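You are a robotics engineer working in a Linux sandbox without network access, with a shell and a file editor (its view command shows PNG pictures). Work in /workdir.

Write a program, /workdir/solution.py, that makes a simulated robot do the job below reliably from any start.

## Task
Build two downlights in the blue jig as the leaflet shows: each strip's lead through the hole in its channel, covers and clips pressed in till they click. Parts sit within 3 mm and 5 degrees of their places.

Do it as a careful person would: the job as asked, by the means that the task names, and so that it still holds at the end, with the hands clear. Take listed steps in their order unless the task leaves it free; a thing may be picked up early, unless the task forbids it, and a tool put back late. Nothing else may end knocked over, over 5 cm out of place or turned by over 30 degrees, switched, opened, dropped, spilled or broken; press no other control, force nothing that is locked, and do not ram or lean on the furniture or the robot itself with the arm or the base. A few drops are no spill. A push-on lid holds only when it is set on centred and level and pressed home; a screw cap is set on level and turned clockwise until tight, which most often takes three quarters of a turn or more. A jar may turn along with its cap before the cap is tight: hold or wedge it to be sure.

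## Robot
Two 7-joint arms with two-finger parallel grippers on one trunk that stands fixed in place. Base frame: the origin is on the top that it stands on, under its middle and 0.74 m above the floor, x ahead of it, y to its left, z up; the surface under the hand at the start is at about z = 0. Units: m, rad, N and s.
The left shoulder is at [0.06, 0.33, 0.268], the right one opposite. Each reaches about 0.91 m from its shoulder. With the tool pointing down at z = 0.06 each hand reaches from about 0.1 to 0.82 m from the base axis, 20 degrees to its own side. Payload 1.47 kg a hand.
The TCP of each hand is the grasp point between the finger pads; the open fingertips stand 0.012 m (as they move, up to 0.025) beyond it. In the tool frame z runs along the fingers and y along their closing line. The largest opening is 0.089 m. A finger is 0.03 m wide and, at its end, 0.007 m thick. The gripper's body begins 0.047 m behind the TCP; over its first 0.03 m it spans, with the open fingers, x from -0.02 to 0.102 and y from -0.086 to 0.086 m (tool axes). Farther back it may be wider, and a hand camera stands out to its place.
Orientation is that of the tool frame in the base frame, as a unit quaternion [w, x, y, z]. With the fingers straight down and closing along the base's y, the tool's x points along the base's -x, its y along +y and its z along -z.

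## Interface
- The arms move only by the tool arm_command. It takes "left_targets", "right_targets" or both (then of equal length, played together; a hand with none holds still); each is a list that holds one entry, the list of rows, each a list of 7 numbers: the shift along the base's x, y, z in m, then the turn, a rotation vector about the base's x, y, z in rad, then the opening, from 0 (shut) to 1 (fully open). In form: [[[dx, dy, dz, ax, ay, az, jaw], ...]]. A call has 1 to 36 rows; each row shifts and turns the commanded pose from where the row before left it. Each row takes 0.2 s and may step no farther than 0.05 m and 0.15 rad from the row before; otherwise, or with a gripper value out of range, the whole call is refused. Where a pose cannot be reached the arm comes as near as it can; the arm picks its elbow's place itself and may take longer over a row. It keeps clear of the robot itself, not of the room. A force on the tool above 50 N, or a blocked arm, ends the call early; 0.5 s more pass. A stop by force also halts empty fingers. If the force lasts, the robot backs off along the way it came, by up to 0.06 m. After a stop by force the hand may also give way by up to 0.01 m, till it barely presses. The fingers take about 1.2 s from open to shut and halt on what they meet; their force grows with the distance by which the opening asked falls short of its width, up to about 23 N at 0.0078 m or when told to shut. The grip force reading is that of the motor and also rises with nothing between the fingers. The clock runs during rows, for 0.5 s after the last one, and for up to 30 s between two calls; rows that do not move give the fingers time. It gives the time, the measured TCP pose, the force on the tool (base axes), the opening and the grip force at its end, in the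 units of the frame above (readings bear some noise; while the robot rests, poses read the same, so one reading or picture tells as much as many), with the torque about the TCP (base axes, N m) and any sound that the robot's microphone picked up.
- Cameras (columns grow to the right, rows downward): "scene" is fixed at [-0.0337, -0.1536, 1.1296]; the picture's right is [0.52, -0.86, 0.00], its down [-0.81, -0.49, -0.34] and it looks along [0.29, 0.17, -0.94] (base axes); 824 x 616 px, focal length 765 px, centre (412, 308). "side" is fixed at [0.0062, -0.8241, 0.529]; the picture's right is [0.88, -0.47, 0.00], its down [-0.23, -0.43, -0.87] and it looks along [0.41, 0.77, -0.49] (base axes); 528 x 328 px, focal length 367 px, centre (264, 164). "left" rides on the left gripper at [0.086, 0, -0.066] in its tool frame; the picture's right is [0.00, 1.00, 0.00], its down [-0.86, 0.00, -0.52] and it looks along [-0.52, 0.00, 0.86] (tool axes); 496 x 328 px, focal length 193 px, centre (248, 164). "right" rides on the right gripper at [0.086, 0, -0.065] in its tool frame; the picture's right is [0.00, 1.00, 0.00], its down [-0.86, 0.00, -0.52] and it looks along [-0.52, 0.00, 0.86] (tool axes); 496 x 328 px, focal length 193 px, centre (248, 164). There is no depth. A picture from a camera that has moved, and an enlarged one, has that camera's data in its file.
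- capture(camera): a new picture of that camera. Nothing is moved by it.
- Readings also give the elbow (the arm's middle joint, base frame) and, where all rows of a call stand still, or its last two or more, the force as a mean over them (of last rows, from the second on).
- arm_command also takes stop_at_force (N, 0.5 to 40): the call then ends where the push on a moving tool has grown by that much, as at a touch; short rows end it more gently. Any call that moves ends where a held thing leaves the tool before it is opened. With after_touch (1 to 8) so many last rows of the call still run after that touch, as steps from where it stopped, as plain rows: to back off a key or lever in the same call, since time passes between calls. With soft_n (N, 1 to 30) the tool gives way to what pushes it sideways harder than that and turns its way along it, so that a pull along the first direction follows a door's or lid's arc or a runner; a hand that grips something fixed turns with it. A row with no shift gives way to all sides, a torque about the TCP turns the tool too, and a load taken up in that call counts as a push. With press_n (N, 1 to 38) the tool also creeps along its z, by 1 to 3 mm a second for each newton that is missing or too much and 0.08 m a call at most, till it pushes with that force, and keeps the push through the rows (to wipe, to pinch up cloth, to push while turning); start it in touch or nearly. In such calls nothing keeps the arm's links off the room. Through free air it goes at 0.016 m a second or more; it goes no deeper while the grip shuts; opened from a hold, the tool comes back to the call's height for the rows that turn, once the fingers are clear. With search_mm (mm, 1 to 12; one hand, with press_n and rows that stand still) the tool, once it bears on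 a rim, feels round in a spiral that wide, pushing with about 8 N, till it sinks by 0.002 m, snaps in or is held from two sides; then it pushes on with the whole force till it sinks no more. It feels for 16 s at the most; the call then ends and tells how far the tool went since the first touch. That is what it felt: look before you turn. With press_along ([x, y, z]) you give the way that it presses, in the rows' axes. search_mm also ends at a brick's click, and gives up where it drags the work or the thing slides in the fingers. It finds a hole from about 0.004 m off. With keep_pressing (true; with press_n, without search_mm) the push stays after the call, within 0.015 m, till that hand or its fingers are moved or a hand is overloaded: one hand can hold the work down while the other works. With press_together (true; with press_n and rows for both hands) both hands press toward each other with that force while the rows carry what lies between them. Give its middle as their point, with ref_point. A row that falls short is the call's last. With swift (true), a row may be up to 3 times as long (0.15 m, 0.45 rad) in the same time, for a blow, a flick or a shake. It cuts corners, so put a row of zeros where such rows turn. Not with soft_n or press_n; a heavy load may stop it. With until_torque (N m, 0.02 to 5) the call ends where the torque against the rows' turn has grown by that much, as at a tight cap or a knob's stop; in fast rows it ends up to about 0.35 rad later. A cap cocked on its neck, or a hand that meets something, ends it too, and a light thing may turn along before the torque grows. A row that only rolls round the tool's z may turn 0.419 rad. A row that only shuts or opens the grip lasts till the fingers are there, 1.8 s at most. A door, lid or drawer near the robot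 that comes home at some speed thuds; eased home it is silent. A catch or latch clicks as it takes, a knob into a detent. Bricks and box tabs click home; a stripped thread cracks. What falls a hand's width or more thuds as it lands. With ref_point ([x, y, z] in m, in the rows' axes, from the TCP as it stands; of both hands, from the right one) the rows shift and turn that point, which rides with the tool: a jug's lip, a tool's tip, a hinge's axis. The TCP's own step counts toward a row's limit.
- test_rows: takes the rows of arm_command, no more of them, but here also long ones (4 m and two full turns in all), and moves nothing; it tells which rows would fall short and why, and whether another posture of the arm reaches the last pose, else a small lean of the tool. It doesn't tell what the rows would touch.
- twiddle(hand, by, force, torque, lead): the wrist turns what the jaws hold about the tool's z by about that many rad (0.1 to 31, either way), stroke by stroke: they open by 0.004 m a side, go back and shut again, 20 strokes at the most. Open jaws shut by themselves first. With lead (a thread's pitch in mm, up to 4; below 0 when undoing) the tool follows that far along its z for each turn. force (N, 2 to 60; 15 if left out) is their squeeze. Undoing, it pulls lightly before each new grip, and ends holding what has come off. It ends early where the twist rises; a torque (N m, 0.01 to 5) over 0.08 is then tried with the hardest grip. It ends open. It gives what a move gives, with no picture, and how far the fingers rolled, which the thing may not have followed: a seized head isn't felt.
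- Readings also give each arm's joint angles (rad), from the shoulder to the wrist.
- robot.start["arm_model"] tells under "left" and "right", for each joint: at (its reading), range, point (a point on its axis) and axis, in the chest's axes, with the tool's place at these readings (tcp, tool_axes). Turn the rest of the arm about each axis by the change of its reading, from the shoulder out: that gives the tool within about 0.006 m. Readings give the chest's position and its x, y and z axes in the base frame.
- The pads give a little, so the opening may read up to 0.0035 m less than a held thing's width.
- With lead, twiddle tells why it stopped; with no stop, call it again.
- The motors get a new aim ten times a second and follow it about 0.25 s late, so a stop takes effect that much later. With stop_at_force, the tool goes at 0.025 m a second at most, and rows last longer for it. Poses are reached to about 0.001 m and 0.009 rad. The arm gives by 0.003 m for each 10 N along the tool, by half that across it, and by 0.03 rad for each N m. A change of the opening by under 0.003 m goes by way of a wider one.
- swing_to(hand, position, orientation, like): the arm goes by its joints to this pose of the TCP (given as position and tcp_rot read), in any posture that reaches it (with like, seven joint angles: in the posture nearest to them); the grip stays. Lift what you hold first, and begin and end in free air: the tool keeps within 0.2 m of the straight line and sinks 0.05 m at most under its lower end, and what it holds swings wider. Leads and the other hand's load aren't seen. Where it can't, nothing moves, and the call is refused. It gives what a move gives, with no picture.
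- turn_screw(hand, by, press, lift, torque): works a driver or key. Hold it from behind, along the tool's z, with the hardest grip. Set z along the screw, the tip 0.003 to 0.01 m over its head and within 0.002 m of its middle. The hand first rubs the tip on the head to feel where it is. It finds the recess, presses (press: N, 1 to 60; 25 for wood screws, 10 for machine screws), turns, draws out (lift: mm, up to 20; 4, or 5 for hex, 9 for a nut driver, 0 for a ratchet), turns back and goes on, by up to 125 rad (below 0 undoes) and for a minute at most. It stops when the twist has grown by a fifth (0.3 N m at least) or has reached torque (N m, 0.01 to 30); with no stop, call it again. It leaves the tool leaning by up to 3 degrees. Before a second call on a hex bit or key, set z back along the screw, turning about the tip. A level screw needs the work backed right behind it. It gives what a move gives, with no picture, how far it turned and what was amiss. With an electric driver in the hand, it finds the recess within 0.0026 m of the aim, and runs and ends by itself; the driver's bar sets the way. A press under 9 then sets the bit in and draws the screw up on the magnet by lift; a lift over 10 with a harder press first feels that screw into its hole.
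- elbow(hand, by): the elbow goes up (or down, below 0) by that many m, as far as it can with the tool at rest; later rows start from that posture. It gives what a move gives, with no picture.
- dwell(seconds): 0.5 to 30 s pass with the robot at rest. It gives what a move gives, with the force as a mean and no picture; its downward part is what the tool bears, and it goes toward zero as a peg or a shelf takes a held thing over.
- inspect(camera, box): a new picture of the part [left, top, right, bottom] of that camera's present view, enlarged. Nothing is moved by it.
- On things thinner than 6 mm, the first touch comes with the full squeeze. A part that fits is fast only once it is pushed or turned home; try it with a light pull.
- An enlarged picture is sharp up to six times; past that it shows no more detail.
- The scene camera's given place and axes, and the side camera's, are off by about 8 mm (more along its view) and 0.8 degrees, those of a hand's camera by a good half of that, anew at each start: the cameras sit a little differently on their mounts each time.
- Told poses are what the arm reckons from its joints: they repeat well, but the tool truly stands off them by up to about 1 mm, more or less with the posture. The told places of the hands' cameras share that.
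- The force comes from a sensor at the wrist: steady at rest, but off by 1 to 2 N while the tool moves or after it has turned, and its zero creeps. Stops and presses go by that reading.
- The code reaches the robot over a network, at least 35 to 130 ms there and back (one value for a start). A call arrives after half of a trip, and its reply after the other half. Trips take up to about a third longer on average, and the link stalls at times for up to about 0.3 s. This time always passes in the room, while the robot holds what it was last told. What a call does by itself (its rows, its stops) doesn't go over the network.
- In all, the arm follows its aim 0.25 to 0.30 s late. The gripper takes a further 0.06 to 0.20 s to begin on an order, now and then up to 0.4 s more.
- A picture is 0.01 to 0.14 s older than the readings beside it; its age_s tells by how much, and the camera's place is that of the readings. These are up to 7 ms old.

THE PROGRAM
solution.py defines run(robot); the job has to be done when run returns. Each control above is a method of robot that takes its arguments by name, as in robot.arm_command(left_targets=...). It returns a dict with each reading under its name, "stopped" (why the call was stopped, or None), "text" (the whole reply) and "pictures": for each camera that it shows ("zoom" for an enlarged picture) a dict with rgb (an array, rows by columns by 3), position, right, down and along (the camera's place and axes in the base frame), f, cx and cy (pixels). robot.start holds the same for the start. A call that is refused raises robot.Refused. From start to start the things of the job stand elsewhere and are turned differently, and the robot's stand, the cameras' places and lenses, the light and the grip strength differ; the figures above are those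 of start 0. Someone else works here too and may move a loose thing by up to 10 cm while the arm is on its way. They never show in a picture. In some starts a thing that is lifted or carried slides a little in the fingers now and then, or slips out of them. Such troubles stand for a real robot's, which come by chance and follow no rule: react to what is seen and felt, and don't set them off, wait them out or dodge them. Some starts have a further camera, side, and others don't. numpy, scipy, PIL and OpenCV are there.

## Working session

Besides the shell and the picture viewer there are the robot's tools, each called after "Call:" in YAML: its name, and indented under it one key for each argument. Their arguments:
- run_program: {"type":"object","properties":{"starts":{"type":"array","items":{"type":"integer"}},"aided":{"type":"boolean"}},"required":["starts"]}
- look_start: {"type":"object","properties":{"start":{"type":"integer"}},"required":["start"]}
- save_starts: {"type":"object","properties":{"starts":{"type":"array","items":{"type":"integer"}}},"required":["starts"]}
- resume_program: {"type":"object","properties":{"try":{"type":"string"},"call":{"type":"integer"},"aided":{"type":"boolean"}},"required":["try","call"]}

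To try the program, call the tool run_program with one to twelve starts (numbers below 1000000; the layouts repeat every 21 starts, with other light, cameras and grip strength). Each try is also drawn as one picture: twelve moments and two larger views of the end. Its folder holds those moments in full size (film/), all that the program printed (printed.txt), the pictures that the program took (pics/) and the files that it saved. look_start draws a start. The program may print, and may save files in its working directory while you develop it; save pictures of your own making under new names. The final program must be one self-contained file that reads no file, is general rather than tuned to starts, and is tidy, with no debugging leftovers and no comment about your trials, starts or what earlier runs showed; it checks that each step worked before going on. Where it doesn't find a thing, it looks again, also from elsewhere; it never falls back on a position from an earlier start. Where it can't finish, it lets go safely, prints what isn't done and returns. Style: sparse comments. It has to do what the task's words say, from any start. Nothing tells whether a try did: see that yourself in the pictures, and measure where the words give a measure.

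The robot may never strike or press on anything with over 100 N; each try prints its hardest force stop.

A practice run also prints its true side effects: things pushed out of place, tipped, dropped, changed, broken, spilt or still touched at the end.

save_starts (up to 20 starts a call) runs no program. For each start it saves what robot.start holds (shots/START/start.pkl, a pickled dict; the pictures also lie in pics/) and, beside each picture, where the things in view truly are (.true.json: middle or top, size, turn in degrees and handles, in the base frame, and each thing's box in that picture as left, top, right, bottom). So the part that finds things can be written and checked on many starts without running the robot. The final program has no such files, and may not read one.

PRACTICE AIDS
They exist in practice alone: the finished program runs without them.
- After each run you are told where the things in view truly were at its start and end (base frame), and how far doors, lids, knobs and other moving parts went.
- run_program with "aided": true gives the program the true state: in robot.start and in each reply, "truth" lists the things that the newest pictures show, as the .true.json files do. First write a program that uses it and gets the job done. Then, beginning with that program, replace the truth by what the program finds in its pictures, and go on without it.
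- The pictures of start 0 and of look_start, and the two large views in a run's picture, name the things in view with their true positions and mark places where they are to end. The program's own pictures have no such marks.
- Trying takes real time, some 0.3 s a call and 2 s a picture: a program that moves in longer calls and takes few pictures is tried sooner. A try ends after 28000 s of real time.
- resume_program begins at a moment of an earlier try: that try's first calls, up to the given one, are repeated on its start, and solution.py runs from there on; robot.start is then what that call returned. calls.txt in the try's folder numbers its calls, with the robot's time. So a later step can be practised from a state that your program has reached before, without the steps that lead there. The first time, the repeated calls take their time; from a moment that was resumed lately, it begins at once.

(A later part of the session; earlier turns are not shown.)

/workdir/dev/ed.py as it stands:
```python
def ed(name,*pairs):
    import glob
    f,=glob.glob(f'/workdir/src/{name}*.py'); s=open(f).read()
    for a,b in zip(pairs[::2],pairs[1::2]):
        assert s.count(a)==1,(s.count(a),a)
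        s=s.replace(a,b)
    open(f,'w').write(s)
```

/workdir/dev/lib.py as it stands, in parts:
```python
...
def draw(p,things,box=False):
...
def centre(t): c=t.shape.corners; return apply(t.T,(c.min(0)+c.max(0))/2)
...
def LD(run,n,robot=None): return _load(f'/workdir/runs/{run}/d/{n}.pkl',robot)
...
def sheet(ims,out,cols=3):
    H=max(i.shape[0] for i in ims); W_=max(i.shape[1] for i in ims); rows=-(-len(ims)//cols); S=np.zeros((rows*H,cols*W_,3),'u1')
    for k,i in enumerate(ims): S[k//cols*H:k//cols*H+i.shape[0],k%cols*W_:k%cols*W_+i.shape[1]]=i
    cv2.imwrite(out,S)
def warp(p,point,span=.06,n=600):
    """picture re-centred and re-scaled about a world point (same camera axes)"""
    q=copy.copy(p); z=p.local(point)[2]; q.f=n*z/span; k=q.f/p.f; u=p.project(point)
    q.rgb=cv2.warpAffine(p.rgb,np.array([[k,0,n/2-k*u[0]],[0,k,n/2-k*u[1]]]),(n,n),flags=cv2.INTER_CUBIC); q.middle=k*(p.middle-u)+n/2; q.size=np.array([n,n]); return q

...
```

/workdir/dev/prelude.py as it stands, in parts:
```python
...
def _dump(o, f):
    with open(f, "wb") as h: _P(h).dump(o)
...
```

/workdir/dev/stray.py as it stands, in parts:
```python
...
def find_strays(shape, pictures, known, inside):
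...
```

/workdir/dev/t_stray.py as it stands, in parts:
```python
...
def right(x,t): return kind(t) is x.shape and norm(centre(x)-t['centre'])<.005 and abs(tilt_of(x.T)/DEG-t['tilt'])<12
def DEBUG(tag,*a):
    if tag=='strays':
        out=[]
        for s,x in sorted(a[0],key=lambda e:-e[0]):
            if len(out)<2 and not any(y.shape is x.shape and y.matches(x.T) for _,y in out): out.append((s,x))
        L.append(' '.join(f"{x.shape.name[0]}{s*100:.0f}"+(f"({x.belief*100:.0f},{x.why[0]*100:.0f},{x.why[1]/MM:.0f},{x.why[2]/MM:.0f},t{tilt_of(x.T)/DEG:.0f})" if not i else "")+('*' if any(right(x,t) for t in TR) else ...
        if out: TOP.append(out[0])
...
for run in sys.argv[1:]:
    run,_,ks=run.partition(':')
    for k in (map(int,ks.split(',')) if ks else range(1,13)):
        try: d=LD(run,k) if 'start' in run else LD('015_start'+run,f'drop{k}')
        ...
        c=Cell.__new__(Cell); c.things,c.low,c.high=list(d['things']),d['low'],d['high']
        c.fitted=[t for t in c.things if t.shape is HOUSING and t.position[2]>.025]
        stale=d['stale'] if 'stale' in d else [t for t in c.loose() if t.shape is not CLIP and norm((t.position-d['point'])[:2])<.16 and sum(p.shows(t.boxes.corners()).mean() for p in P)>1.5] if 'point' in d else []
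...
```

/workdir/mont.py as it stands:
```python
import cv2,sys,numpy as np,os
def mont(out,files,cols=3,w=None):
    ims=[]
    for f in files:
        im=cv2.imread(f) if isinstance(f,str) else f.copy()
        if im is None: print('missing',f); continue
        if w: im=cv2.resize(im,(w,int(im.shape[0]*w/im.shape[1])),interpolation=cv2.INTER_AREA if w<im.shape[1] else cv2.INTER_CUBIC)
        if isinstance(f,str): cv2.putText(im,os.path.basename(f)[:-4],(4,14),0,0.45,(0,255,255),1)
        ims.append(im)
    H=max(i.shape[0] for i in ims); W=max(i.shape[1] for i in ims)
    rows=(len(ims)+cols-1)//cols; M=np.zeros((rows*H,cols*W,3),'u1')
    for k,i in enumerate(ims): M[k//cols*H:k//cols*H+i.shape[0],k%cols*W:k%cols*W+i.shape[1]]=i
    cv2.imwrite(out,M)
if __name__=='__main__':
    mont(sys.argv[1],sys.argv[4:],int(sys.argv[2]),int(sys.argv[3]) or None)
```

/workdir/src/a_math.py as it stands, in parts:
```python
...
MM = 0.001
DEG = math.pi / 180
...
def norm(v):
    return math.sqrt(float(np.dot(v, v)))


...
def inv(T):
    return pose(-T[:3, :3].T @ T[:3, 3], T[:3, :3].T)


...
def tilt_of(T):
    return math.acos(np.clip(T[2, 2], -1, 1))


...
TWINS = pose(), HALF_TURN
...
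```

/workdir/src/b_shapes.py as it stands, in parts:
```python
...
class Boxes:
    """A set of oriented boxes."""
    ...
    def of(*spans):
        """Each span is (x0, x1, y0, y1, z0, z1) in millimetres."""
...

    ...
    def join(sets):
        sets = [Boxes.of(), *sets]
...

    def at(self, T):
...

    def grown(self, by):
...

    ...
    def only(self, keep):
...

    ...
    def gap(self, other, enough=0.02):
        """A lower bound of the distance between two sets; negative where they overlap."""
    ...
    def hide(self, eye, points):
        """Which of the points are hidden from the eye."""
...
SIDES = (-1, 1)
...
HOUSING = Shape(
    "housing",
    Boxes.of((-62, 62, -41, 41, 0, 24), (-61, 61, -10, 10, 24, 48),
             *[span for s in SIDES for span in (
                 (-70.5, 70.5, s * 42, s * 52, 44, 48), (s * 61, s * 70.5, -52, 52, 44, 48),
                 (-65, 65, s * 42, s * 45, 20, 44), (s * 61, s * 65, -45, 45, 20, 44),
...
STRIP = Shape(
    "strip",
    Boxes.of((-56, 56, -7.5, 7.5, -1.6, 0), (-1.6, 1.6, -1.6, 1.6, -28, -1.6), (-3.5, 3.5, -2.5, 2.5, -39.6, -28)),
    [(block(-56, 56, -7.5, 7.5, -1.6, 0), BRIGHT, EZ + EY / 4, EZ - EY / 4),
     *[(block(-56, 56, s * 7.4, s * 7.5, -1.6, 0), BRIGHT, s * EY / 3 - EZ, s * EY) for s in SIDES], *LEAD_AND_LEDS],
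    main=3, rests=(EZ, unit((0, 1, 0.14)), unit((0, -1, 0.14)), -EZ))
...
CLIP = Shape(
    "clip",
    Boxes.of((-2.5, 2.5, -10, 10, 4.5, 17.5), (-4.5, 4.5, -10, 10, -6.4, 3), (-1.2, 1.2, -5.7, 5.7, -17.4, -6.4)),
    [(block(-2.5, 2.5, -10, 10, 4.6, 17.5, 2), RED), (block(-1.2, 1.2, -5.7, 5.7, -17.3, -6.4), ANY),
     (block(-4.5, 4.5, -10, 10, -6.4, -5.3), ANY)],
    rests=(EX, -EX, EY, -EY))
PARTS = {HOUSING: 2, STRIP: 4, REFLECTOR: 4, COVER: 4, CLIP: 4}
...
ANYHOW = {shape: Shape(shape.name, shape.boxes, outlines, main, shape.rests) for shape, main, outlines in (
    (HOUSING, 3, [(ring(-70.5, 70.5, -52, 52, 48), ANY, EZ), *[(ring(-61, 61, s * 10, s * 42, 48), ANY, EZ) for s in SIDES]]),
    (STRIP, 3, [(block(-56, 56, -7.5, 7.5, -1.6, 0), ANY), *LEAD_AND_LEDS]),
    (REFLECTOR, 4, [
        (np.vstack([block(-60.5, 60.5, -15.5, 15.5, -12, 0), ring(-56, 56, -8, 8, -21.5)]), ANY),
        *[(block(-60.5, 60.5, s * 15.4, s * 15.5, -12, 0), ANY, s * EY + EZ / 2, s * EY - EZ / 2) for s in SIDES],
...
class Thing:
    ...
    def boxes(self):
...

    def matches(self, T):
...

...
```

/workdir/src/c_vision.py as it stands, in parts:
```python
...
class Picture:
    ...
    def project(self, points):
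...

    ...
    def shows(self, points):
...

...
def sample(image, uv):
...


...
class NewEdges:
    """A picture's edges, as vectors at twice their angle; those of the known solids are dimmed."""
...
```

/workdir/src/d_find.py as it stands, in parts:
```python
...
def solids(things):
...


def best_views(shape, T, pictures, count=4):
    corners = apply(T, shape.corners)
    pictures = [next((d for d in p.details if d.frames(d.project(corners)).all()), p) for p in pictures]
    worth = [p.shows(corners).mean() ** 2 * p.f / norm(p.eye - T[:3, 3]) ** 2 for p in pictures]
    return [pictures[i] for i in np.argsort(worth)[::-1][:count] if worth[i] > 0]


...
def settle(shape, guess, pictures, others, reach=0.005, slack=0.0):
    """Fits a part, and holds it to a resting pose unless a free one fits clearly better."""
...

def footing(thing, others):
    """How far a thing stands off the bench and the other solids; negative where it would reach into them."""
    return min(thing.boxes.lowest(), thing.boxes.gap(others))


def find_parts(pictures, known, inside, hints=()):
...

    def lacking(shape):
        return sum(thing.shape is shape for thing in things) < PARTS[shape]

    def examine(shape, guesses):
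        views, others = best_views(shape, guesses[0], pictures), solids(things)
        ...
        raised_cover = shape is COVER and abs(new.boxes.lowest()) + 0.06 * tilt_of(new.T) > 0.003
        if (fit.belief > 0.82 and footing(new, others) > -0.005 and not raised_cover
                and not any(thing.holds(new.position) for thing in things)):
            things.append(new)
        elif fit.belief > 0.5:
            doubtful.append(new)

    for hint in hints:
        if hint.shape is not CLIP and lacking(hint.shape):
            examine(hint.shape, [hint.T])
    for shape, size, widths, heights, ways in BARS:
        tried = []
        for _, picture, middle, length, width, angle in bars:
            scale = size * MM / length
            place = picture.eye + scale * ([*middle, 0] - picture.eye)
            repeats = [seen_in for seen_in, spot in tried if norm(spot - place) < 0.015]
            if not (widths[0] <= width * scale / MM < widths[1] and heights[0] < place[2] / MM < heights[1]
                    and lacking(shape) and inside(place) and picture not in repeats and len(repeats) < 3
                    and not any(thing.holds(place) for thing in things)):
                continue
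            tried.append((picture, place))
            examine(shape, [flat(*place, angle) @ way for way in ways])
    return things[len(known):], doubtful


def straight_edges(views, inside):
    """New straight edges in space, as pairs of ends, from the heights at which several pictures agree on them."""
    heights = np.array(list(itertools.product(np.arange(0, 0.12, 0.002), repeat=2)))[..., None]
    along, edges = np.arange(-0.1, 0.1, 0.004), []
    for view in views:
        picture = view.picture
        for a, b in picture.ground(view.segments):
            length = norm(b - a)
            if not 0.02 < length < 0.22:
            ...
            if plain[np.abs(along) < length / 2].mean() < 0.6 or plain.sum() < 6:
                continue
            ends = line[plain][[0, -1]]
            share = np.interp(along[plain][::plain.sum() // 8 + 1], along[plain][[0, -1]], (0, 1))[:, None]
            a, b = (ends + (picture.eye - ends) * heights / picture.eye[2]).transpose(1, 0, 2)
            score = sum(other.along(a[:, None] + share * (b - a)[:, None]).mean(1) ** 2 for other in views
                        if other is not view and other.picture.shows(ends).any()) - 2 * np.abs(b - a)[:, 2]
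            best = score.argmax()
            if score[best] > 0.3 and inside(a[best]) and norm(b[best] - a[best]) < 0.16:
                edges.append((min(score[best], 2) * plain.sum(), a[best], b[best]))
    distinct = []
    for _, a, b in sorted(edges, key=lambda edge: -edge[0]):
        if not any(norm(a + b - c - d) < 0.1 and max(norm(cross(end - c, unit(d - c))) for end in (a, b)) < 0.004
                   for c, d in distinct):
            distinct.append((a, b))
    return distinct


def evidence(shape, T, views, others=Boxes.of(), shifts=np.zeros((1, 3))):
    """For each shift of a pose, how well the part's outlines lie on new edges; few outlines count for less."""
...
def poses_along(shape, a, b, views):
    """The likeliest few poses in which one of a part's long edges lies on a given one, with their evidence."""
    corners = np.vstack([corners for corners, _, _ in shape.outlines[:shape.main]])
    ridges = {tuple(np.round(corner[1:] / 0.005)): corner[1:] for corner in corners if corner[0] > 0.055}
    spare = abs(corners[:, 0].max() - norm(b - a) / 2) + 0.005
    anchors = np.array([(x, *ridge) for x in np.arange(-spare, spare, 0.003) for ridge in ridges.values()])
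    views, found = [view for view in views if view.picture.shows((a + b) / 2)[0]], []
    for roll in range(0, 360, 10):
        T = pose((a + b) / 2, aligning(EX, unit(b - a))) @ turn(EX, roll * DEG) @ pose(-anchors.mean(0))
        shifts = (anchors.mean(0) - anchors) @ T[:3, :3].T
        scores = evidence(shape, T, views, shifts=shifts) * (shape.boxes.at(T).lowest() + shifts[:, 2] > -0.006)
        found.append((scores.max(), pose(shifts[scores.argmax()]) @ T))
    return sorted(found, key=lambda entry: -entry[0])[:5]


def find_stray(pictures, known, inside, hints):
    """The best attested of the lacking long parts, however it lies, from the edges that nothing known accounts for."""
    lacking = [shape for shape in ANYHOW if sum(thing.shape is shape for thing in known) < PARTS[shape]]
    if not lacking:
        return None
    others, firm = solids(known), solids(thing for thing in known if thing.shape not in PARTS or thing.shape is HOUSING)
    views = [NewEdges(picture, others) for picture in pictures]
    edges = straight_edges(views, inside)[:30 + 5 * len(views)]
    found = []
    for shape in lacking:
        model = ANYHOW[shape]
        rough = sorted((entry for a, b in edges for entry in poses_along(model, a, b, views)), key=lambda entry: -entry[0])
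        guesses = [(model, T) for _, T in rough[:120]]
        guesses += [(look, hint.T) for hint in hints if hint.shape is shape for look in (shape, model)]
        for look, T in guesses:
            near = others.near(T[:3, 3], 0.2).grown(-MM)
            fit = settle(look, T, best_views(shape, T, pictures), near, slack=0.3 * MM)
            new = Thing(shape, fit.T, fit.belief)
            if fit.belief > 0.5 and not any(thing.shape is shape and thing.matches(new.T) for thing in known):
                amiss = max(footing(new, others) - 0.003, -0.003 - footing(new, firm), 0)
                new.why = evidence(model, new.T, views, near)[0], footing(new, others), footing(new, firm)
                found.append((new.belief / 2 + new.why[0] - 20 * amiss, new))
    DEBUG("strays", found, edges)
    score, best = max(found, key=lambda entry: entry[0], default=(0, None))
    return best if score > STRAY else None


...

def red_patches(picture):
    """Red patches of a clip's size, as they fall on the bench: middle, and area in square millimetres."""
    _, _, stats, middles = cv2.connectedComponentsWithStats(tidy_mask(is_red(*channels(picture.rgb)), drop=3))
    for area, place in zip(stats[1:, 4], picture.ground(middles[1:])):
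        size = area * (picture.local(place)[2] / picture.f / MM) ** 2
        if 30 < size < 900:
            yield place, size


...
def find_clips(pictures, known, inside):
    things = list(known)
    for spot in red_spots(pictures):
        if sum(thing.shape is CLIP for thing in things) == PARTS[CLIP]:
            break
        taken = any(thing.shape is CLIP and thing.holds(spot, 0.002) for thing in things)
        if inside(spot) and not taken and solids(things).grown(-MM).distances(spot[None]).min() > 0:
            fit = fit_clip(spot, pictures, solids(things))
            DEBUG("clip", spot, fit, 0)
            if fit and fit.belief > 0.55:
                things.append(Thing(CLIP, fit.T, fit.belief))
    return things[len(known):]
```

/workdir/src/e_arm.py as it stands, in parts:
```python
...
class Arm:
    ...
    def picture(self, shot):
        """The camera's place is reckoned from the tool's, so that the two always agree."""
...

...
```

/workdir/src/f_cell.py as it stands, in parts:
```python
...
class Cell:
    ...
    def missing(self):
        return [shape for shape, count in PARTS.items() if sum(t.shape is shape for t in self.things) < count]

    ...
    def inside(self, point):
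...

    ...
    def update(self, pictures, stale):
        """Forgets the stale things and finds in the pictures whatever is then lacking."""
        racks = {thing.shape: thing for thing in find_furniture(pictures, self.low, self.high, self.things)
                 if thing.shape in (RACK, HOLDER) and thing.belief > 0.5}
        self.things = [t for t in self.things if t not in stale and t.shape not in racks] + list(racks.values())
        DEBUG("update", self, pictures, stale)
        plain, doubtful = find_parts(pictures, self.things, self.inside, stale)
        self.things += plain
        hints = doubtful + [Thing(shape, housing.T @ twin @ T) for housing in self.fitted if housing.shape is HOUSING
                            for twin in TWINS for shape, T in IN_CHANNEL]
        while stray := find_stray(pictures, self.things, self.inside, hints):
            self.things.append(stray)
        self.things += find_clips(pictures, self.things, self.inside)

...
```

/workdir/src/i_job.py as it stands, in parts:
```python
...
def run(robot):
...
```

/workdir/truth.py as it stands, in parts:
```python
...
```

View /workdir/v/s.png

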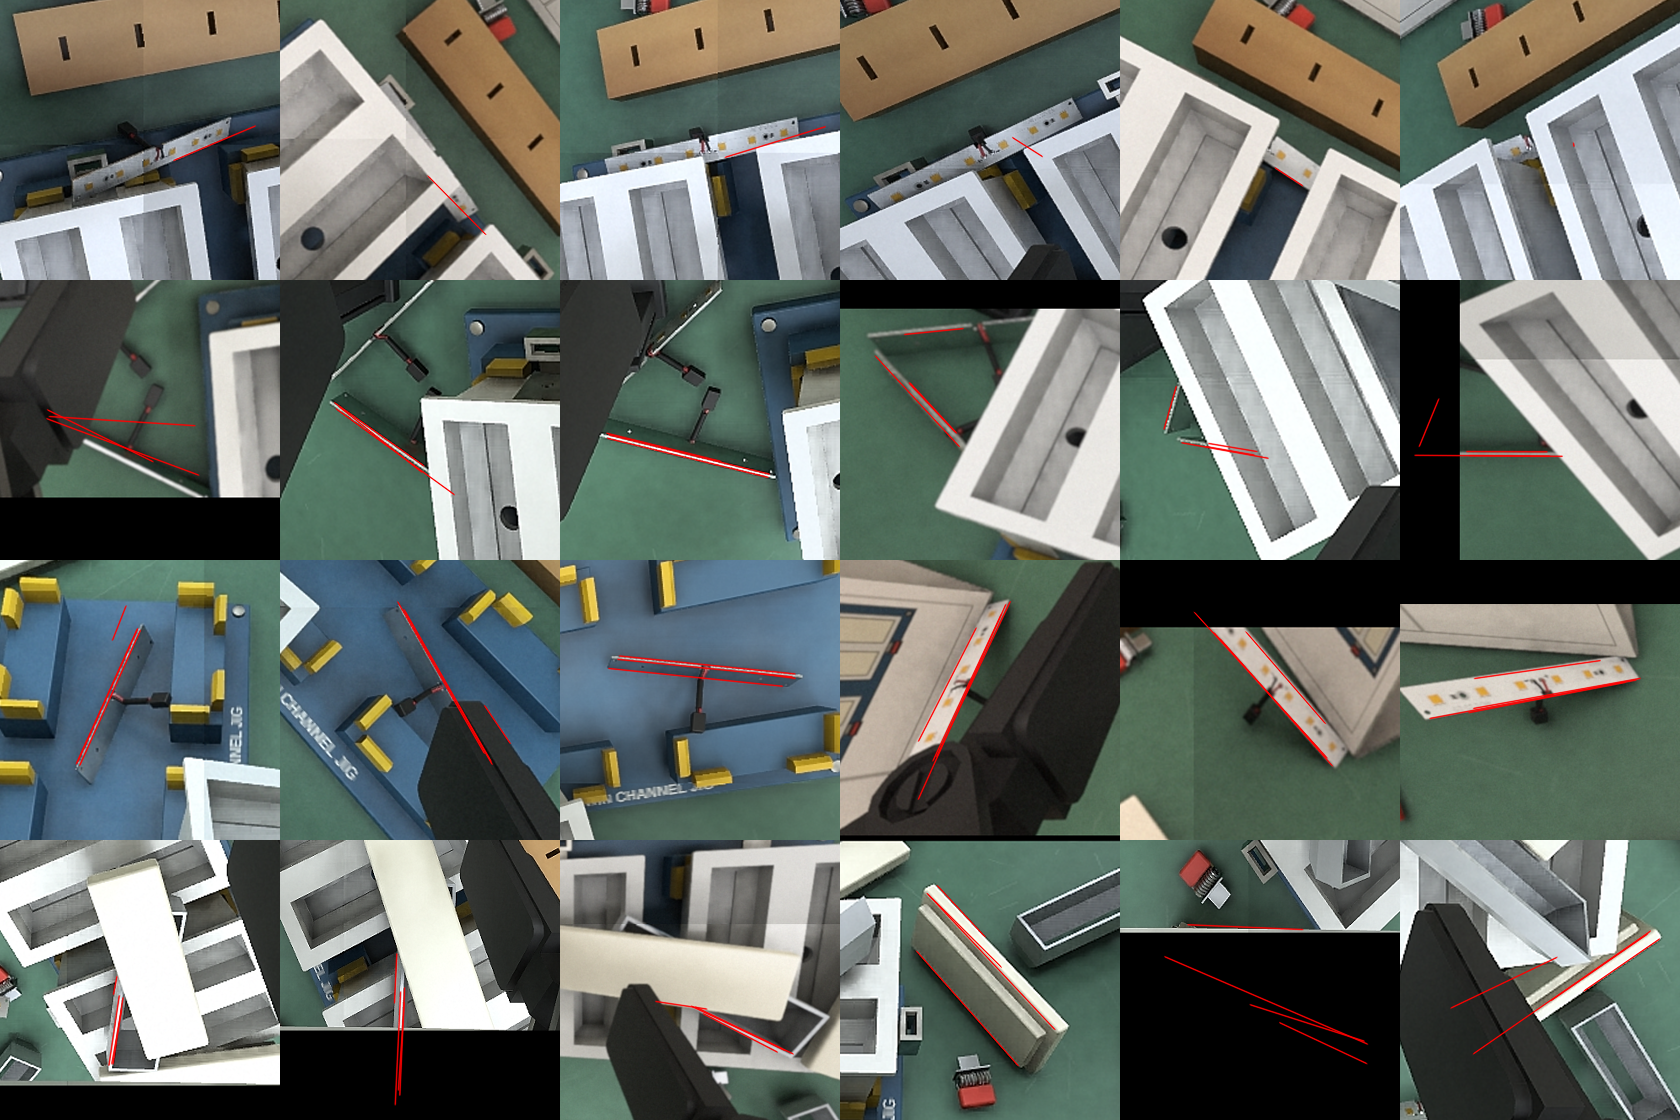

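```bash
cd /workdir && python3 - <<'E'
exec(open('dev/ed.py').read())
s=open('src/d_find.py').read()
i=s.index('def find_stray('); j=s.index('def red_patches')
s=s[:i]+'''def find_strays(pictures, known, inside, hints):
    """Lacking long parts, however they lie, from the edges that nothing known accounts for: the well attested
    ones that stand apart, or else the likeliest one."""
    lacking = [shape for shape in ANYHOW if lacks(known, shape)]
    if not lacking or not pictures:
        return []
    others, firm = solids(known), solids(thing for thing in known if thing.shape not in PARTS or thing.shape is HOUSING)
    views = [NewEdges(picture, others) for picture in pictures]
    skin = Boxes.join(thing.boxes.grown(-0.003 if thing.shape.outlines else 0.003) for thing in known)
    edges = straight_edges(views, inside, skin)[:30 + 4 * len(views)]
    found = []
    for shape in lacking:
        model = ANYHOW[shape]
        guesses = [(model, T) for a, b in edges for T in poses_along(model, a, b, views)]
        guesses += [(look, hint.T) for hint in hints if hint.shape is shape for look in (shape, model)]
        for look, T in guesses:
            near = others.near(T[:3, 3], 0.2).grown(-MM)
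            fit = settle(look, T, best_views(shape, T, pictures, 4, near), near, slack=0.3 * MM)
            new = Thing(shape, fit.T, fit.belief)
            if fit.belief > 0.5 and not any(thing.shape is shape and thing.matches(new.T) for thing in known):
                amiss = max(footing(new, others) - 0.003, -0.003 - footing(new, firm), 0)
                new.why = evidence(model, new.T, views, near)[0], footing(new, others), footing(new, firm)
                found.append((new.belief / 2 + new.why[0] - 20 * amiss, new))
    DEBUG("strays", found, edges)
    strays = []
    for score, new in sorted(found, key=lambda entry: -entry[0]):
        if score > (0.95 if strays else 0.75) and lacks(known + strays, new.shape) and new.boxes.gap(solids(strays)) > 0.01:
            strays.append(new)
    return strays


'''+s[j:]
open('src/d_find.py','w').write(s)
ed('d_','''    return sorted(found, key=lambda entry: -entry[0])[:5]''','''    return [T for score, T in sorted(found, key=lambda entry: -entry[0])[:4] if score > 0.15]''',
'''lies on a given one, with their evidence."""''','''lies on a given one."""''',
'''def straight_edges(views, inside):''','''def straight_edges(views, inside, known):''',
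'''            if score[best] > 0.3 and inside(a[best]) and norm(b[best] - a[best]) < 0.16:
                edges.append((min(score[best], 2) * plain.sum(), a[best], b[best]))''','''            score, a, b = score[best], a[best], b[best]
            if score > 0.25 and inside(a) and norm(b - a) < 0.16 and known.hide(picture.eye, a + share * (b - a)).mean() < 0.5:
                edges.append((min(score, 1.2) * plain.sum(), a, b))''',
'''    def lacking(shape):
        return sum(thing.shape is shape for thing in things) < PARTS[shape]

''','','''lacking(hint.shape)''','''lacks(things, hint.shape)''','''and lacking(shape) and''','''and lacks(things, shape) and''',
'''def footing(''','''def lacks(things, shape):
    return sum(thing.shape is shape for thing in things) < PARTS[shape]


def footing(''','''        if sum(thing.shape is CLIP for thing in things) == PARTS[CLIP]:''','''        if not lacks(things, CLIP):''',
'''def best_views(shape, T, pictures, count=4):''','''def best_views(shape, T, pictures, count=4, others=Boxes.of()):''',
'''    worth = [p.shows(corners).mean() ** 2 * p.f / norm(p.eye - T[:3, 3]) ** 2 for p in pictures]''',
'''    worth = [(p.shows(corners) & ~others.hide(p.eye, corners)).mean() ** 2 * p.f / norm(p.eye - T[:3, 3]) ** 2
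             for p in pictures]''')
ed('f_','''        while stray := find_stray(pictures, self.things, self.inside, hints):
            self.things.append(stray)
''','''        while strays := find_strays(pictures, self.things, self.inside, hints):
            self.things += strays
''','''[shape for shape, count in PARTS.items() if sum(t.shape is shape for t in self.things) < count]''','''[shape for shape in PARTS if lacks(self.things, shape)]''')
E
(python3 dev/t_stray.py 013_start34:29 013_start51:37 013_start42:103 013_start29:8 012_start33:88 012_start26:55 012_start30:5 012_start23:94 > /tmp/o1 2>&1; cp v/s.png v/s1.png) & python3 dev/t_stray.py 46:1,2 55:1,2 48:6  > /tmp/o2 2>&1; wait; cat /tmp/o1 /tmp/o2 | cut -c1-300
```

```text
013_start34 29 7s s83(79,45,-4,-4,t129) s75 
013_start51 37 8s s76(97,55,-16,-16,t4) s70 
013_start42 103 12s r94(90,49,-0,-0,t1) r62 
013_start29 8 7s s108(95,61,-1,-1,t36) s76 
012_start33 88 8s s81(80,42,-3,-3,t131) s79 
012_start26 55 9s s73(73,36,-0,-0,t78) s58 
012_start30 5 16s s112(94,65,1,1,t0) s82 | s78(79,39,-0,-0,t79) s53 
012_start23 94 13s r91(92,45,-1,-1,t175) r72 
46 1 9s h124(98,80,-5,-5,t20)* h96 MISSED [('s', 114, 3)]
46 2 110s h115(97,80,-10,-10,t21)* c101* | c109(91,64,0,0,t0)* c103* | c103(99,56,-4,-4,t0)* c93 | s84(82,43,-1,-1,t116)* s78 | h60(56,32,3,3,t102) h56 
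55 1 9s s70(74,44,-9,-9,t144) s69 MISSED [('s', 33, 3)]
55 2 8s s62(62,37,6,6,t91) s61 MISSED [('s', 33, 3)]
48 6 91s c117(96,69,0,0,t9)* c110* | c111(97,62,-7,-1,t3) r104* | c84(79,45,3,3,t175) c82 | s75(70,40,1,1,t37) r68 | r70(73,38,-6,-6,t64) r68 MISSED [('s', 36, 3)]
```

View /workdir/v/s1.png

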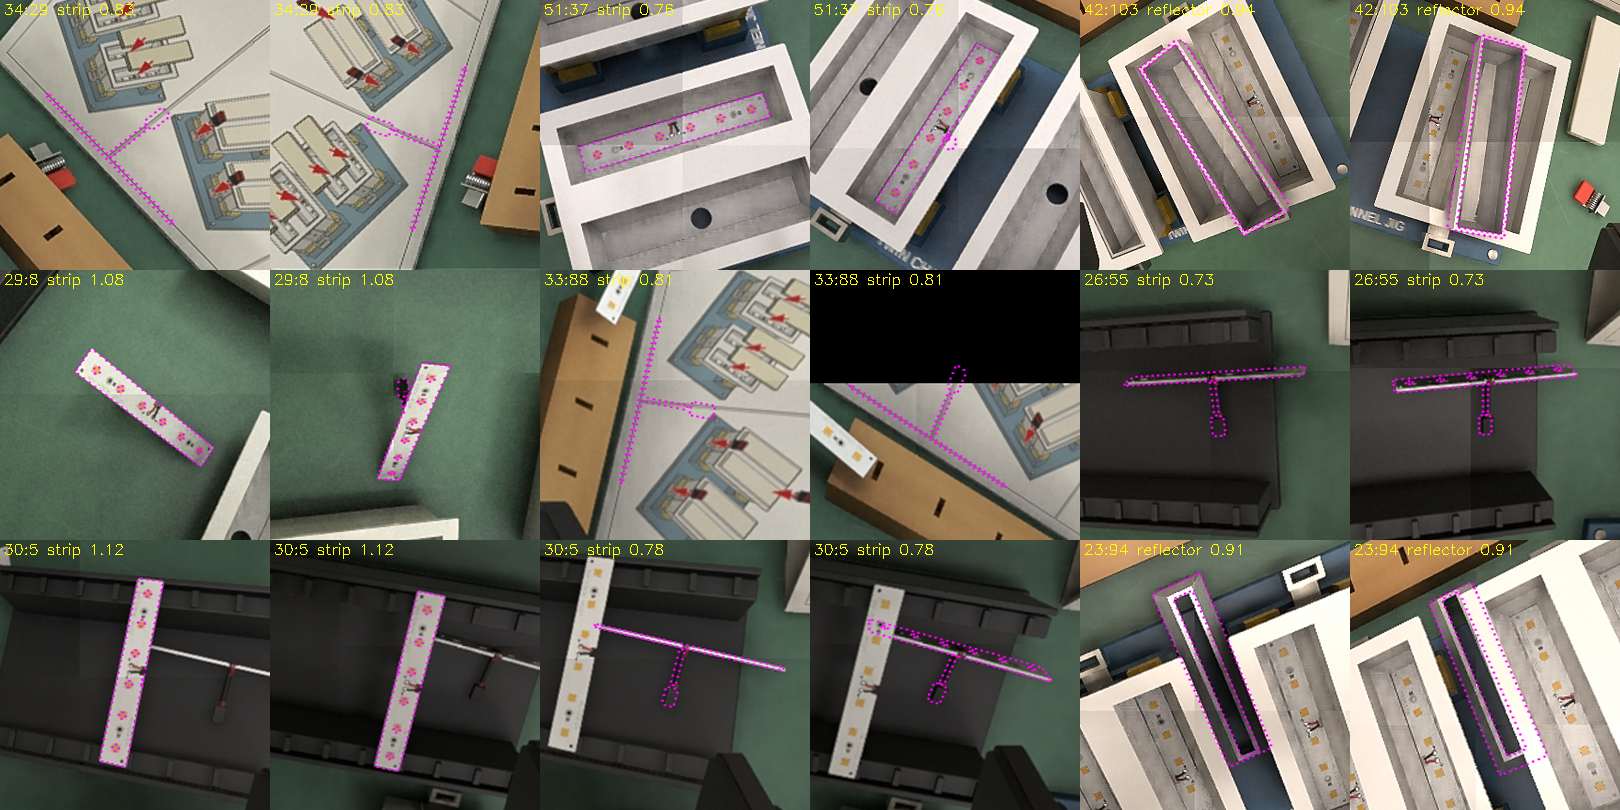

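```bash
cd /workdir && python3 - <<'E'
exec(open('dev/ed.py').read())
ed('b_','''    Boxes.of((-62, 62, -41, 41, 0, 24), (-61, 61, -10, 10, 24, 48),
             *[span for s in SIDES for span in (
''','''    Boxes.of((-62, 62, -18, 18, 0, 24), (-61, 61, -10, 10, 24, 48),
             *[span for s in SIDES for span in (
                 (s * 6, s * 62, -41, 41, 0, 24), (-62, 62, s * 34, s * 41, 0, 24),
''')
ed('d_','''                amiss = max(footing(new, others) - 0.003, -0.003 - footing(new, firm), 0)
''','''                amiss = 20 * max(footing(new, others) - 0.003, -0.003 - footing(new, firm), 0)
                amiss += 0.4 * pale_plug(new.T, pictures, near) if shape is STRIP else 0.1
''','''- 20 * amiss, new''','''- amiss, new''','''def find_strays(''','''def pale_plug(T, pictures, others):
    """How far the pictures are from black where a strip's plug would show, from 0 to 1."""
    plug, screen = STRIP.boxes.at(T).centre[2:], Boxes.join([others, STRIP.boxes.only([0]).at(T).grown(MM)])
    levels = [sample(p.rgb, p.project(plug)[None]).max() for p in pictures
              if p.shows(plug)[0] and not screen.hide(p.eye, plug)[0]]
    return np.interp(np.median(levels), (65, 115), (0, 1)) if levels else 0.2


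def find_strays(''','''(0.95 if strays else 0.75)''','''(0.85 if strays else 0.68)''')
E
cat > /tmp/a.py <<'E'
exec(open('/workdir/dev/lib.py').read())
def DEBUG(n,*a):
    if n=='strip': print(n,a[0],round(a[1].belief,2),round(tilt_of(a[1].T)/DEG),a[2])
d=LD('015_start46','drop1'); P=d['pictures']; inside=lambda p:True
print([(t.position,tilt_of(t.T)/DEG,t.belief) for t in d['things'] if t.shape is STRIP],[(t['centre'],t['tilt']) for t in d['truth'] if 'strip' in t['name']])
d=LD('013_start34',29); P=d['pictures']; th=d['things']; o=solids(th); V=[NewEdges(p,o) for p in P]; ims=[]
for h in th:
    if h.shape is HOUSING:
        for tw in TWINS:
            T=h.T@tw@IN_CHANNEL[1][1]
            for look in (STRIP,ANYHOW[STRIP]):
                f=settle(look,T,P,o.grown(-MM),slack=.0003); print(round(f.belief,2),evidence(ANYHOW[STRIP],f.T,V,o.grown(-MM)),pale_plug(f.T,P,o),footing(Thing(STRIP,f.T),o),(inv(h.T)@f.T)[:3,3],tilt_of(f.T)/DEG)
            ims+=[draw(warp(p,T[:3,3],.15,280),[Thing(look,f.T)]) for p in P]
sheet(ims,'v/s.png',6)
E
python3 /tmp/a.py
```

```text
[(array([0.4364, 0.6087, 0.0396]), 0.0020641330031111473, 0.9542911950758937), (array([0.4889, 0.4312, 0.0538]), 0.5285910185544805, 0.9680166947347071), (array([0.3993, 0.3104, 0.0396]), 0.0023743583254629314, 0.9805165314404315), (array([0.3044, 0.1904, 0.0496]), 0.0013845276346036006, 0.9906202389683098)] [([0.437, 0.609, 0.02], 0), ([0.4, 0.31, 0.02], 0), ([0.49, 0.431, 0.034], 0), ([0.312, 0.133, 0.025], 114)]
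0.18 [0.0343] 1.0 -0.0060221040293345395 [0.0019 0.0266 0.0203] 175.40697328266396
0.55 [0.1165] 1.0 0.00031913170297678296 [0.0002 0.0269 0.025 ] 176.85512672352502
0.54 [0.1927] 0.0 0.0035049914079133895 [-0.0009 -0.0257  0.0298] 179.2340711350168
0.95 [0.2462] 0.04 0.0009296013454376155 [-0.0007 -0.0257  0.0267] 179.7822757537411
0.09 [0.0376] 0.75 -0.007572100036455814 [0.0018 0.0298 0.0178] 176.4608520192367
0.49 [0.0852] 0.76 0.00010654217851077848 [-0.0007  0.0264  0.0247] 179.4429268420382
0.34 [0.0803] 0.63 -0.01207917407150238 [ 0.005  -0.0244  0.0236] 167.93496390152194
0.37 [0.0644] 0.5700000000000001 -0.005739833655940394 [ 0.0005 -0.0251  0.0209] 172.22883100790494
```

View /workdir/v/s.png

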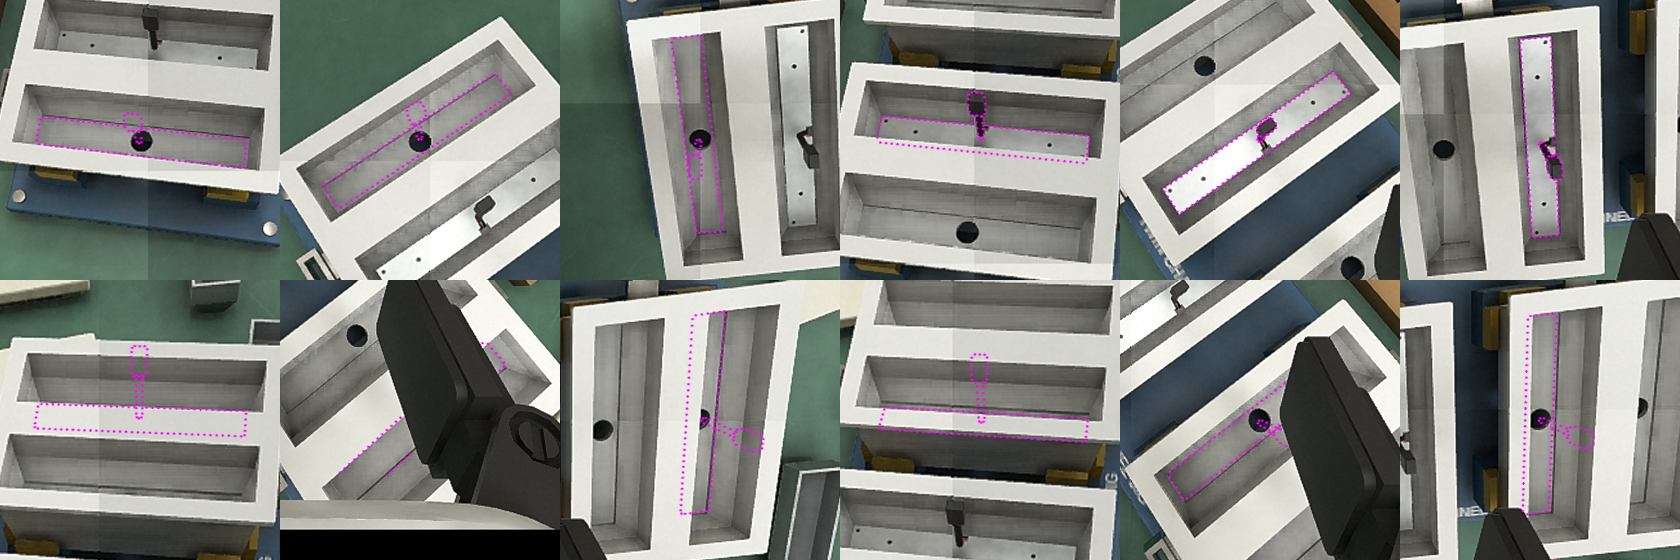

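```bash
cd /workdir && python3 - <<'E'
s=open('dev/t_stray.py').read()
s=s.replace("""    run,_,ks=run.partition(':')
""","""    run,_,ks=run.partition(':'); carried=[]
""").replace("""        c.fitted=[""","""        if TR:
            for x in carried:
                if any(right(x,t) for t in TR) and not any(y.shape is x.shape and y.matches(x.T) for y in c.things):
                    bad=[y for y in c.things if y.shape is x.shape and not any(right(y,t) for t in TR)]
                    bad=sorted(bad,key=lambda y:norm(y.position-x.position))[:1]
                    if bad and norm(bad[0].position-x.position)<.07: c.things.remove(bad[0])
                    if lacks(c.things,x.shape): c.things.append(x)
        c.fitted=[""").replace("""        miss=[""","""        new=[x for x in c.things if x.shape in ANYHOW and any(right(x,t) for t in TR)]
        carried=new+[x for x in carried if not any(y.shape is x.shape and y.matches(x.T) for y in new)]
        _dump(dict(things=c.things,low=c.low,high=c.high,strays=[x for s,x in TOP if x in c.things and (not TR or any(right(x,t) for t in TR))],found=FOUND),f'/workdir/dev/strays/{run[-2:]}_{k}.pkl')
        miss=[""").replace("TOP=[];","TOP=[]; FOUND=[];").replace("""        out=[]
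""","""        out=[]; FOUND.append([(s,x,any(right(x,t) for t in TR)) for s,x in a[0]])
""")
open('dev/t_stray.py','w').write(s)
E
mkdir -p dev/strays; (python3 dev/t_stray.py 013_start34:29 013_start51:37 013_start42:103 013_start29:8 012_start33:88 012_start26:55 012_start30:5 012_start23:94 43 > /tmp/o1 2>&1 & python3 dev/t_stray.py 48 55 46 > /tmp/o2 2>&1 &) ; cat src/e_arm.py dev/fake.py
```

```text
# ---------------------------------------------------------------- moving an arm

class Setback(Exception):
    """A step failed; a new look and a new attempt may mend it."""


class Space:
    """The room that one arm has, with its hand and load, among solids and the other arm's links."""

    def __init__(self, chain, hand, solid, balls):
        self.chain, self.hand, self.solid, self.balls = chain, hand, solid, balls
        self.margin = 0.022
        self.apart_from_foot = np.linalg.norm(solid.centre[:, :2] - chain.shoulder[:2], axis=1) > 0.01

    def slack(self, q, travelling=True):
        """By how much a posture is clearer than it must be, in several respects."""
        T, centres, radii = self.chain.body(q)
        hand = self.hand.at(T)
        links, own = self.solid.distances(centres) - radii, hand.distances(centres[:11]) - radii[:11]
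        between = np.linalg.norm(centres[9:, None] - centres[:3], axis=2) - radii[9:, None] - radii[:3]
        across = np.linalg.norm(centres[:, None] - self.balls[0], axis=2) - radii[:, None] - self.balls[1]
        gaps = [links[self.apart_from_foot, 3:].min() - 0.02, links[:, 7:].min() - 0.008, own.min() - 0.005,
                between.min(), across.min() - 0.02, (hand.distances(self.balls[0]) - self.balls[1]).min() - 0.015]
        if travelling:
            gaps += [hand.gap(self.solid, 0.04) - self.margin, hand.lowest() - 0.075]
        return np.array(gaps)

    def follows(self, q, start, end):
        """The posture after a straight move of the tool, or None if the links cannot follow it."""
        for share in np.linspace(0, 1, 2 + int(norm((end - start)[:3, 3]) / 0.05))[1:]:
            before, q = q, self.chain.solve(pose(start[:3, 3] + share * (end - start)[:3, 3], end[:3, :3]), q)
            if q is None or np.abs(q - before).max() > 0.6 or self.slack(q, False).min() < 0:
                return None
        return q

    def posture(self, hover, goal=None):
        """A clear posture at hover from which the tool can go straight to goal."""
        for q in self.chain.postures(hover):
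            for start, end in [(hover, hover)] + ([] if goal is None else [(hover, goal), (goal, hover)]):
                q = None if q is None else self.follows(q, start, end)
            if q is not None:
                return q
        return None

    def swings(self, a, b):
        """Whether the joints can go straight from one posture to another; a tight end must be left steadily."""
        slack_a, slack_b = self.slack(a) - 0.003, self.slack(b) - 0.003
        length = np.abs(b - a) @ [0.45, 0.45, 0.3, 0.35, 0.2, 0.25, 0.1]
        shares = np.linspace(0, 1, 3 + int(length / 0.025))[1:-1]
        for share in np.concatenate([shares[i::4] for i in (2, 0, 1, 3)]):
            need = np.minimum(slack_a + 0.05 * share * length, slack_b + 0.05 * (1 - share) * length)
            if (self.slack(a + share * (b - a)) < np.minimum(need, 0)).any():
                return False
        return True

    def detours(self, a, b, random):
        for height, aside, q in itertools.product((0.05, 0.13), (0 * EX, EX, EY, -EY, -EX), (a, b)):
            yield self.chain.solve(pose(height * EZ + 0.07 * aside) @ self.chain.forward(q)[0], q)
        for i in range(90):
            q = a + random.random() * (b - a)
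            upright = np.array([q[0] + q[2], -0.2, 0, 1.9, 0, 1.4, q[6]])
            q = q + random.random() * (upright - q) + random.normal(0, 0.05 + 0.006 * i, 7)
            yield np.clip(q, self.chain.low, self.chain.high)

    def route(self, a, b, random, direct=True):
        """Postures that lead from a to b by straight swings."""
        if direct and self.swings(a, b):
            return [b]
        trees = [[a]], [[b]]
        for q in self.detours(a, b, random):
            if q is None or self.slack(q).min() < 0:
                continue
            joined = []
            for tree in trees:
                nearest = sorted(tree, key=lambda path: 2 * len(path) + np.abs(path[-1] - q).sum())[:4]
                path = next((path + [q] for path in nearest if self.swings(path[-1], q)), None)
                if path:
                    tree.append(path)
                    joined.append(path)
            if len(joined) == 2:
                return joined[0][1:] + joined[1][-2::-1]
        return None


class Arm:
    """One arm with its gripper and camera; load is the held thing, in the tool's frame."""

    def __init__(self, cell, name):
        start = cell.robot.start
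        self.cell, self.robot, self.name = cell, cell.robot, name
        self.chain = Chain(start, name)
        self.side = np.sign(self.chain.shoulder[1])
        self.correction = pose()
        self.lens = Picture(start["pictures"][name], self.correction, Boxes.of())
        self.mount = inv(self.pose) @ self.lens.told
        self.jaw, self.load, self.width = self.opening, None, 0.0
        self.rest, self.hover, self.strain = self.q, None, np.zeros(3)

    @property
    def pose(self):
        return pose(self.cell.state[self.name + "_position"], from_quaternion(self.cell.state[self.name + "_tcp_rot"]))

    @property
    def q(self):
        return np.array(self.cell.state[self.name + "_joint angles"])

    @property
    def opening(self):
        return max(self.cell.state[self.name + "_gripper_width"], 0)

    @property
    def other(self):
        return next(arm for arm in self.cell.arms if arm is not self)

    def hand(self):
        return Boxes.join([hand_boxes(self.opening)] + ([self.load.boxes] if self.load else []))

    def space(self, hand, other_q=None, solid=None):
        T, *balls = self.other.chain.body(self.other.rest if other_q is None else other_q)
        return Space(self.chain, hand, Boxes.join([solid or self.cell.solid(), self.other.hand().at(T)]), balls)

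    def call(self, control, **arguments):
        """Makes a call, listens for clicks and notices a lost load; returns why the call was stopped, if it was."""
        cell = self.cell
        cell.state = control(**arguments)
        stopped = cell.state["stopped"] or ""
        cell.clicked |= any(sound in str(cell.state.get("heard")) for sound in ("snap", "click"))
        if self.load and ("held thing" in stopped or self.opening < max(self.width - 0.005, 0.4 * self.width)):
            cell.to_check.append(self.pose[:3, 3])
            lost, self.load = self.load, None
            raise Setback(f"the {lost.shape.name} slipped out of its grip")
        return stopped

    def rows(self, rows, **options):
        rows = [[*map(float, row), min(self.jaw / FULL_OPENING, 1.0)] for row in rows]
        return self.call(self.robot.arm_command, **{self.name + "_targets": [rows]}, **options)

    def grip(self, opening):
        if opening != self.jaw:
            self.jaw = float(opening)
            self.rows(np.zeros((1, 6)))

    def glide(self, goal, step=0.02, still=2, **options):
        """A straight move; the rows at its end let the arm come to rest."""
        start, self.strain = pose(self.strain) @ self.pose, np.zeros(3)
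        way = np.concatenate([goal[:3, 3] - start[:3, 3], rotvec(goal[:3, :3] @ start[:3, :3].T)])
        count = min(1 + int(max(norm(way[:3]) / step, norm(way[3:]) / 0.1)), 36 - still)
        stopped = self.rows([way / count] * count + [np.zeros(6)] * still, **options)
        if not stopped and apart(goal, self.pose)[0] > 0.002:
            self.strain = (goal - self.pose)[:3, 3]
        return stopped

    def swing(self, q, goal=None):
        """Goes to a posture along a clear route; goal is the exact pose that the posture stands for."""
        self.hover, self.strain = None, np.zeros(3)
        space = self.space(self.hand(), self.other.q)
        for direct, space.margin in ((True, 0.022), (False, 0.015), (False, 0.008)):
            route = space.route(self.q, q, self.cell.random, direct)
            if route is None:
                continue
            try:
                for posture in [stage for a, b in zip([self.q] + route, route) for stage in self.chain.stages(a, b)]:
                    T = goal if posture is q and goal is not None else self.chain.forward(posture)[0]
                    stopped = self.call(self.robot.swing_to, hand=self.name, position=T[:3, 3].tolist(),
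                                        orientation=to_quaternion(T[:3, :3]), like=posture.tolist())
                    if stopped:
                        raise Setback(stopped)
                self.call(self.robot.dwell, seconds=0.5)
                self.hover = self.pose
                return
            except self.robot.Refused:
                continue
        raise Setback(f"the {self.name} arm found no way")

    def park(self):
        if np.abs(self.q - self.rest).max() > 0.15:
            self.swing(self.rest)

    def shot(self, box):
        return self.robot.inspect(camera=self.name, box=[float(v) for v in box])["pictures"]["zoom"]

    def picture(self, shot):
        """The camera's place is reckoned from the tool's, so that the two always agree."""
        shot = dict(shot, position=apply(self.pose, self.mount[:3, 3]))
        return Picture(shot, self.correction, Boxes.join(hand_boxes(a.opening).at(a.pose) for a in self.cell.arms))

    def close_up(self, points, border=0.008):
        """A picture enlarged round some points."""
        self.lens.told = self.pose @ self.mount
        size = self.lens.size
        uv = np.clip(self.lens.project((points[:, None] + block(*[-border, border] * 3)).reshape(-1, 3)), 0, size)
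        half = size / 2 * np.clip((np.ptp(uv, axis=0) / size).max(), 1 / 5, 1)
        middle = np.clip((uv.min(0) + uv.max(0)) / 2, half, size - half)
        return self.picture(self.shot([*(middle - half), *(middle + half)]))

    def panorama(self):
        """The whole view at twice the resolution, joined from its four quarters, with close-ups of red patches."""
        w, h = self.lens.size / 2
        tiles = [[self.shot([u, v, u + w, v + h]) for u in (0, w)] for v in (0, h)]
        rgb = np.vstack([np.hstack([tile["rgb"] for tile in row]) for row in tiles])
        picture = self.picture(dict(tiles[0][0], rgb=rgb))
        for place, _ in red_patches(picture):
            if (len(picture.details) < 4 and self.cell.inside(place) and norm(place - picture.eye) < 0.48
                    and not any(detail.frames(detail.project(place), 70) for detail in picture.details)):
                picture.details.append(self.close_up(place[None]))
        return picture
# kinematic stand-in for planner checks
exec(open('/workdir/dev/lib.py').read())
class Fake:
    class Refused(Exception): pass
    def __init__(s,i):
        s.start=START(i); s.s=dict(s.start,text='',stopped=None); s.ch={h:Chain(s.start,h) for h in HANDS}; s.swings=0
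    def set(s,h,q):
        T=s.ch[h].forward(q)[0]; s.s=dict(s.s,**{h+'_position':T[:3,3],h+'_tcp_rot':to_quaternion(T[:3,:3]),h+'_joint angles':q}); return s.s
    def swing_to(s,hand,position,orientation,like): s.swings+=1; return s.set(hand,np.array(like))
    def dwell(s,seconds): return s.s
    def arm_command(s,**k):
        h='left' if 'left_targets' in k else 'right'; R=np.array(k[h+'_targets'][0]); q=np.array(s.s[h+'_joint angles']); T=s.ch[h].forward(q)[0]; d=R.sum(0)
        q2=s.ch[h].solve(pose(T[:3,3]+d[:3],rot(d[3:6])@T[:3,:3]),q)
        if q2 is None: print('   ROW FAIL',q); q2=q
        s.s[h+'_gripper_width']=R[-1,6]*FULL_OPENING or s.w[h]
        return s.set(h,q2)
class FF:
    def __init__(s,T): s.T=T; s.support=s.belief=1; s.count=99
def fit_pose(shape,guess,*a,**k): return FF(guess)
settle=fit_pose
Cell.look_round=Cell.look_everywhere=lambda *a:OUT.append('LOOK')
Arm.close_up=lambda *a,**k:None
_take=take
def take(thing,visit):
    visit.arm.robot.w[visit.arm.name]=visit.grasp.width
    OUT.append(f"{thing.shape.name[:2]}{visit.arm.name[0].upper()}{visit.cost:.1f}"+('' if visit.grasp.firm else f'w{visit.grasp.width*1000:.0f}')); _take(thing,visit)
_lower=lower
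def lower(visit,shape):
    _lower(visit,shape); b=visit.target.base
    visit.arm.cell.clicked=bool(b and shape in SNAPPING)
    if not b or b.shape is RACK: OUT[-1]+='>aside'
    if not b:
        T=visit.target.T; up=max((T[:3,:3]@u for u in shape.rests[:2 if shape is CLIP else 1]),key=lambda u:u[2]); T=pose(T[:3,3],aligning(up,EZ)@T[:3,:3]); visit.target.seat=raised(T,-shape.boxes.at(T).lowest())
    return True
_lay=lay_down
def lay_down(arm):
    OUT.append('LAYDOWN'); load=arm.load; g=arm.grip
    def grip(o): arm.cell.things.append(Thing(load.shape,arm.pose@load.T)); g(o)
    arm.grip=grip; _lay(arm); del arm.grip; arm.cell.to_check=[]
    if OUT.count('LAYDOWN')>2: raise KeyboardInterrupt
Logged=Fake
def DEBUG(*a):
    if a[0]=='checkpoint': _dump(a[1],f'/tmp/fail{s}.pkl')
    if a[0]=='SETBACK': OUT.append(str(a[1])); raise KeyboardInterrupt
W=pickle.load(open('/workdir/dev/worlds.pkl','rb')); SH={s.name:s for s in (JIG,RACK,HOLDER,LEAFLET,*PARTS)}
def world(s):
    r=Fake(s%21 if s%21<20 else 0); r.w={}; c=Cell(r); c.low,c.high,th=W[s]
    c.things+=[Thing(SH.get(n) or Shape(n,Boxes(h*[0,0,1],np.eye(3)[None],h)),T) for n,T,h in th if n!='stand']; c.jig=c.things[1]; c.choose_rests(); Cell.explore=lambda c:None
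    return c
def built(s):
    c=world(s); f=Fitter(c)
    for shape in PARTS:
        bases=[c.jig] if shape is HOUSING else [t for t in c.fitted if t.shape is HOUSING]
        f.open_seats[shape]=seats=[Target(b,pose(np.array(SEATS[shape])*[k,k,1]*MM)) for b in bases for k in SIDES]
        if shape is not CLIP:
            for t in c.loose(shape): t.T=seats.pop().T; c.fitted.append(t)
    return f
if __name__=='__main__':
  for s in list(map(int,sys.argv[1:])) or W:
    OUT=[]; c=world(s); t0=time.time()
    try: Fitter(c).build()
    except KeyboardInterrupt: pass
    print(s%21,round(time.time()-t0),'s',c.robot.swings,' '.join(OUT),flush=True)
```

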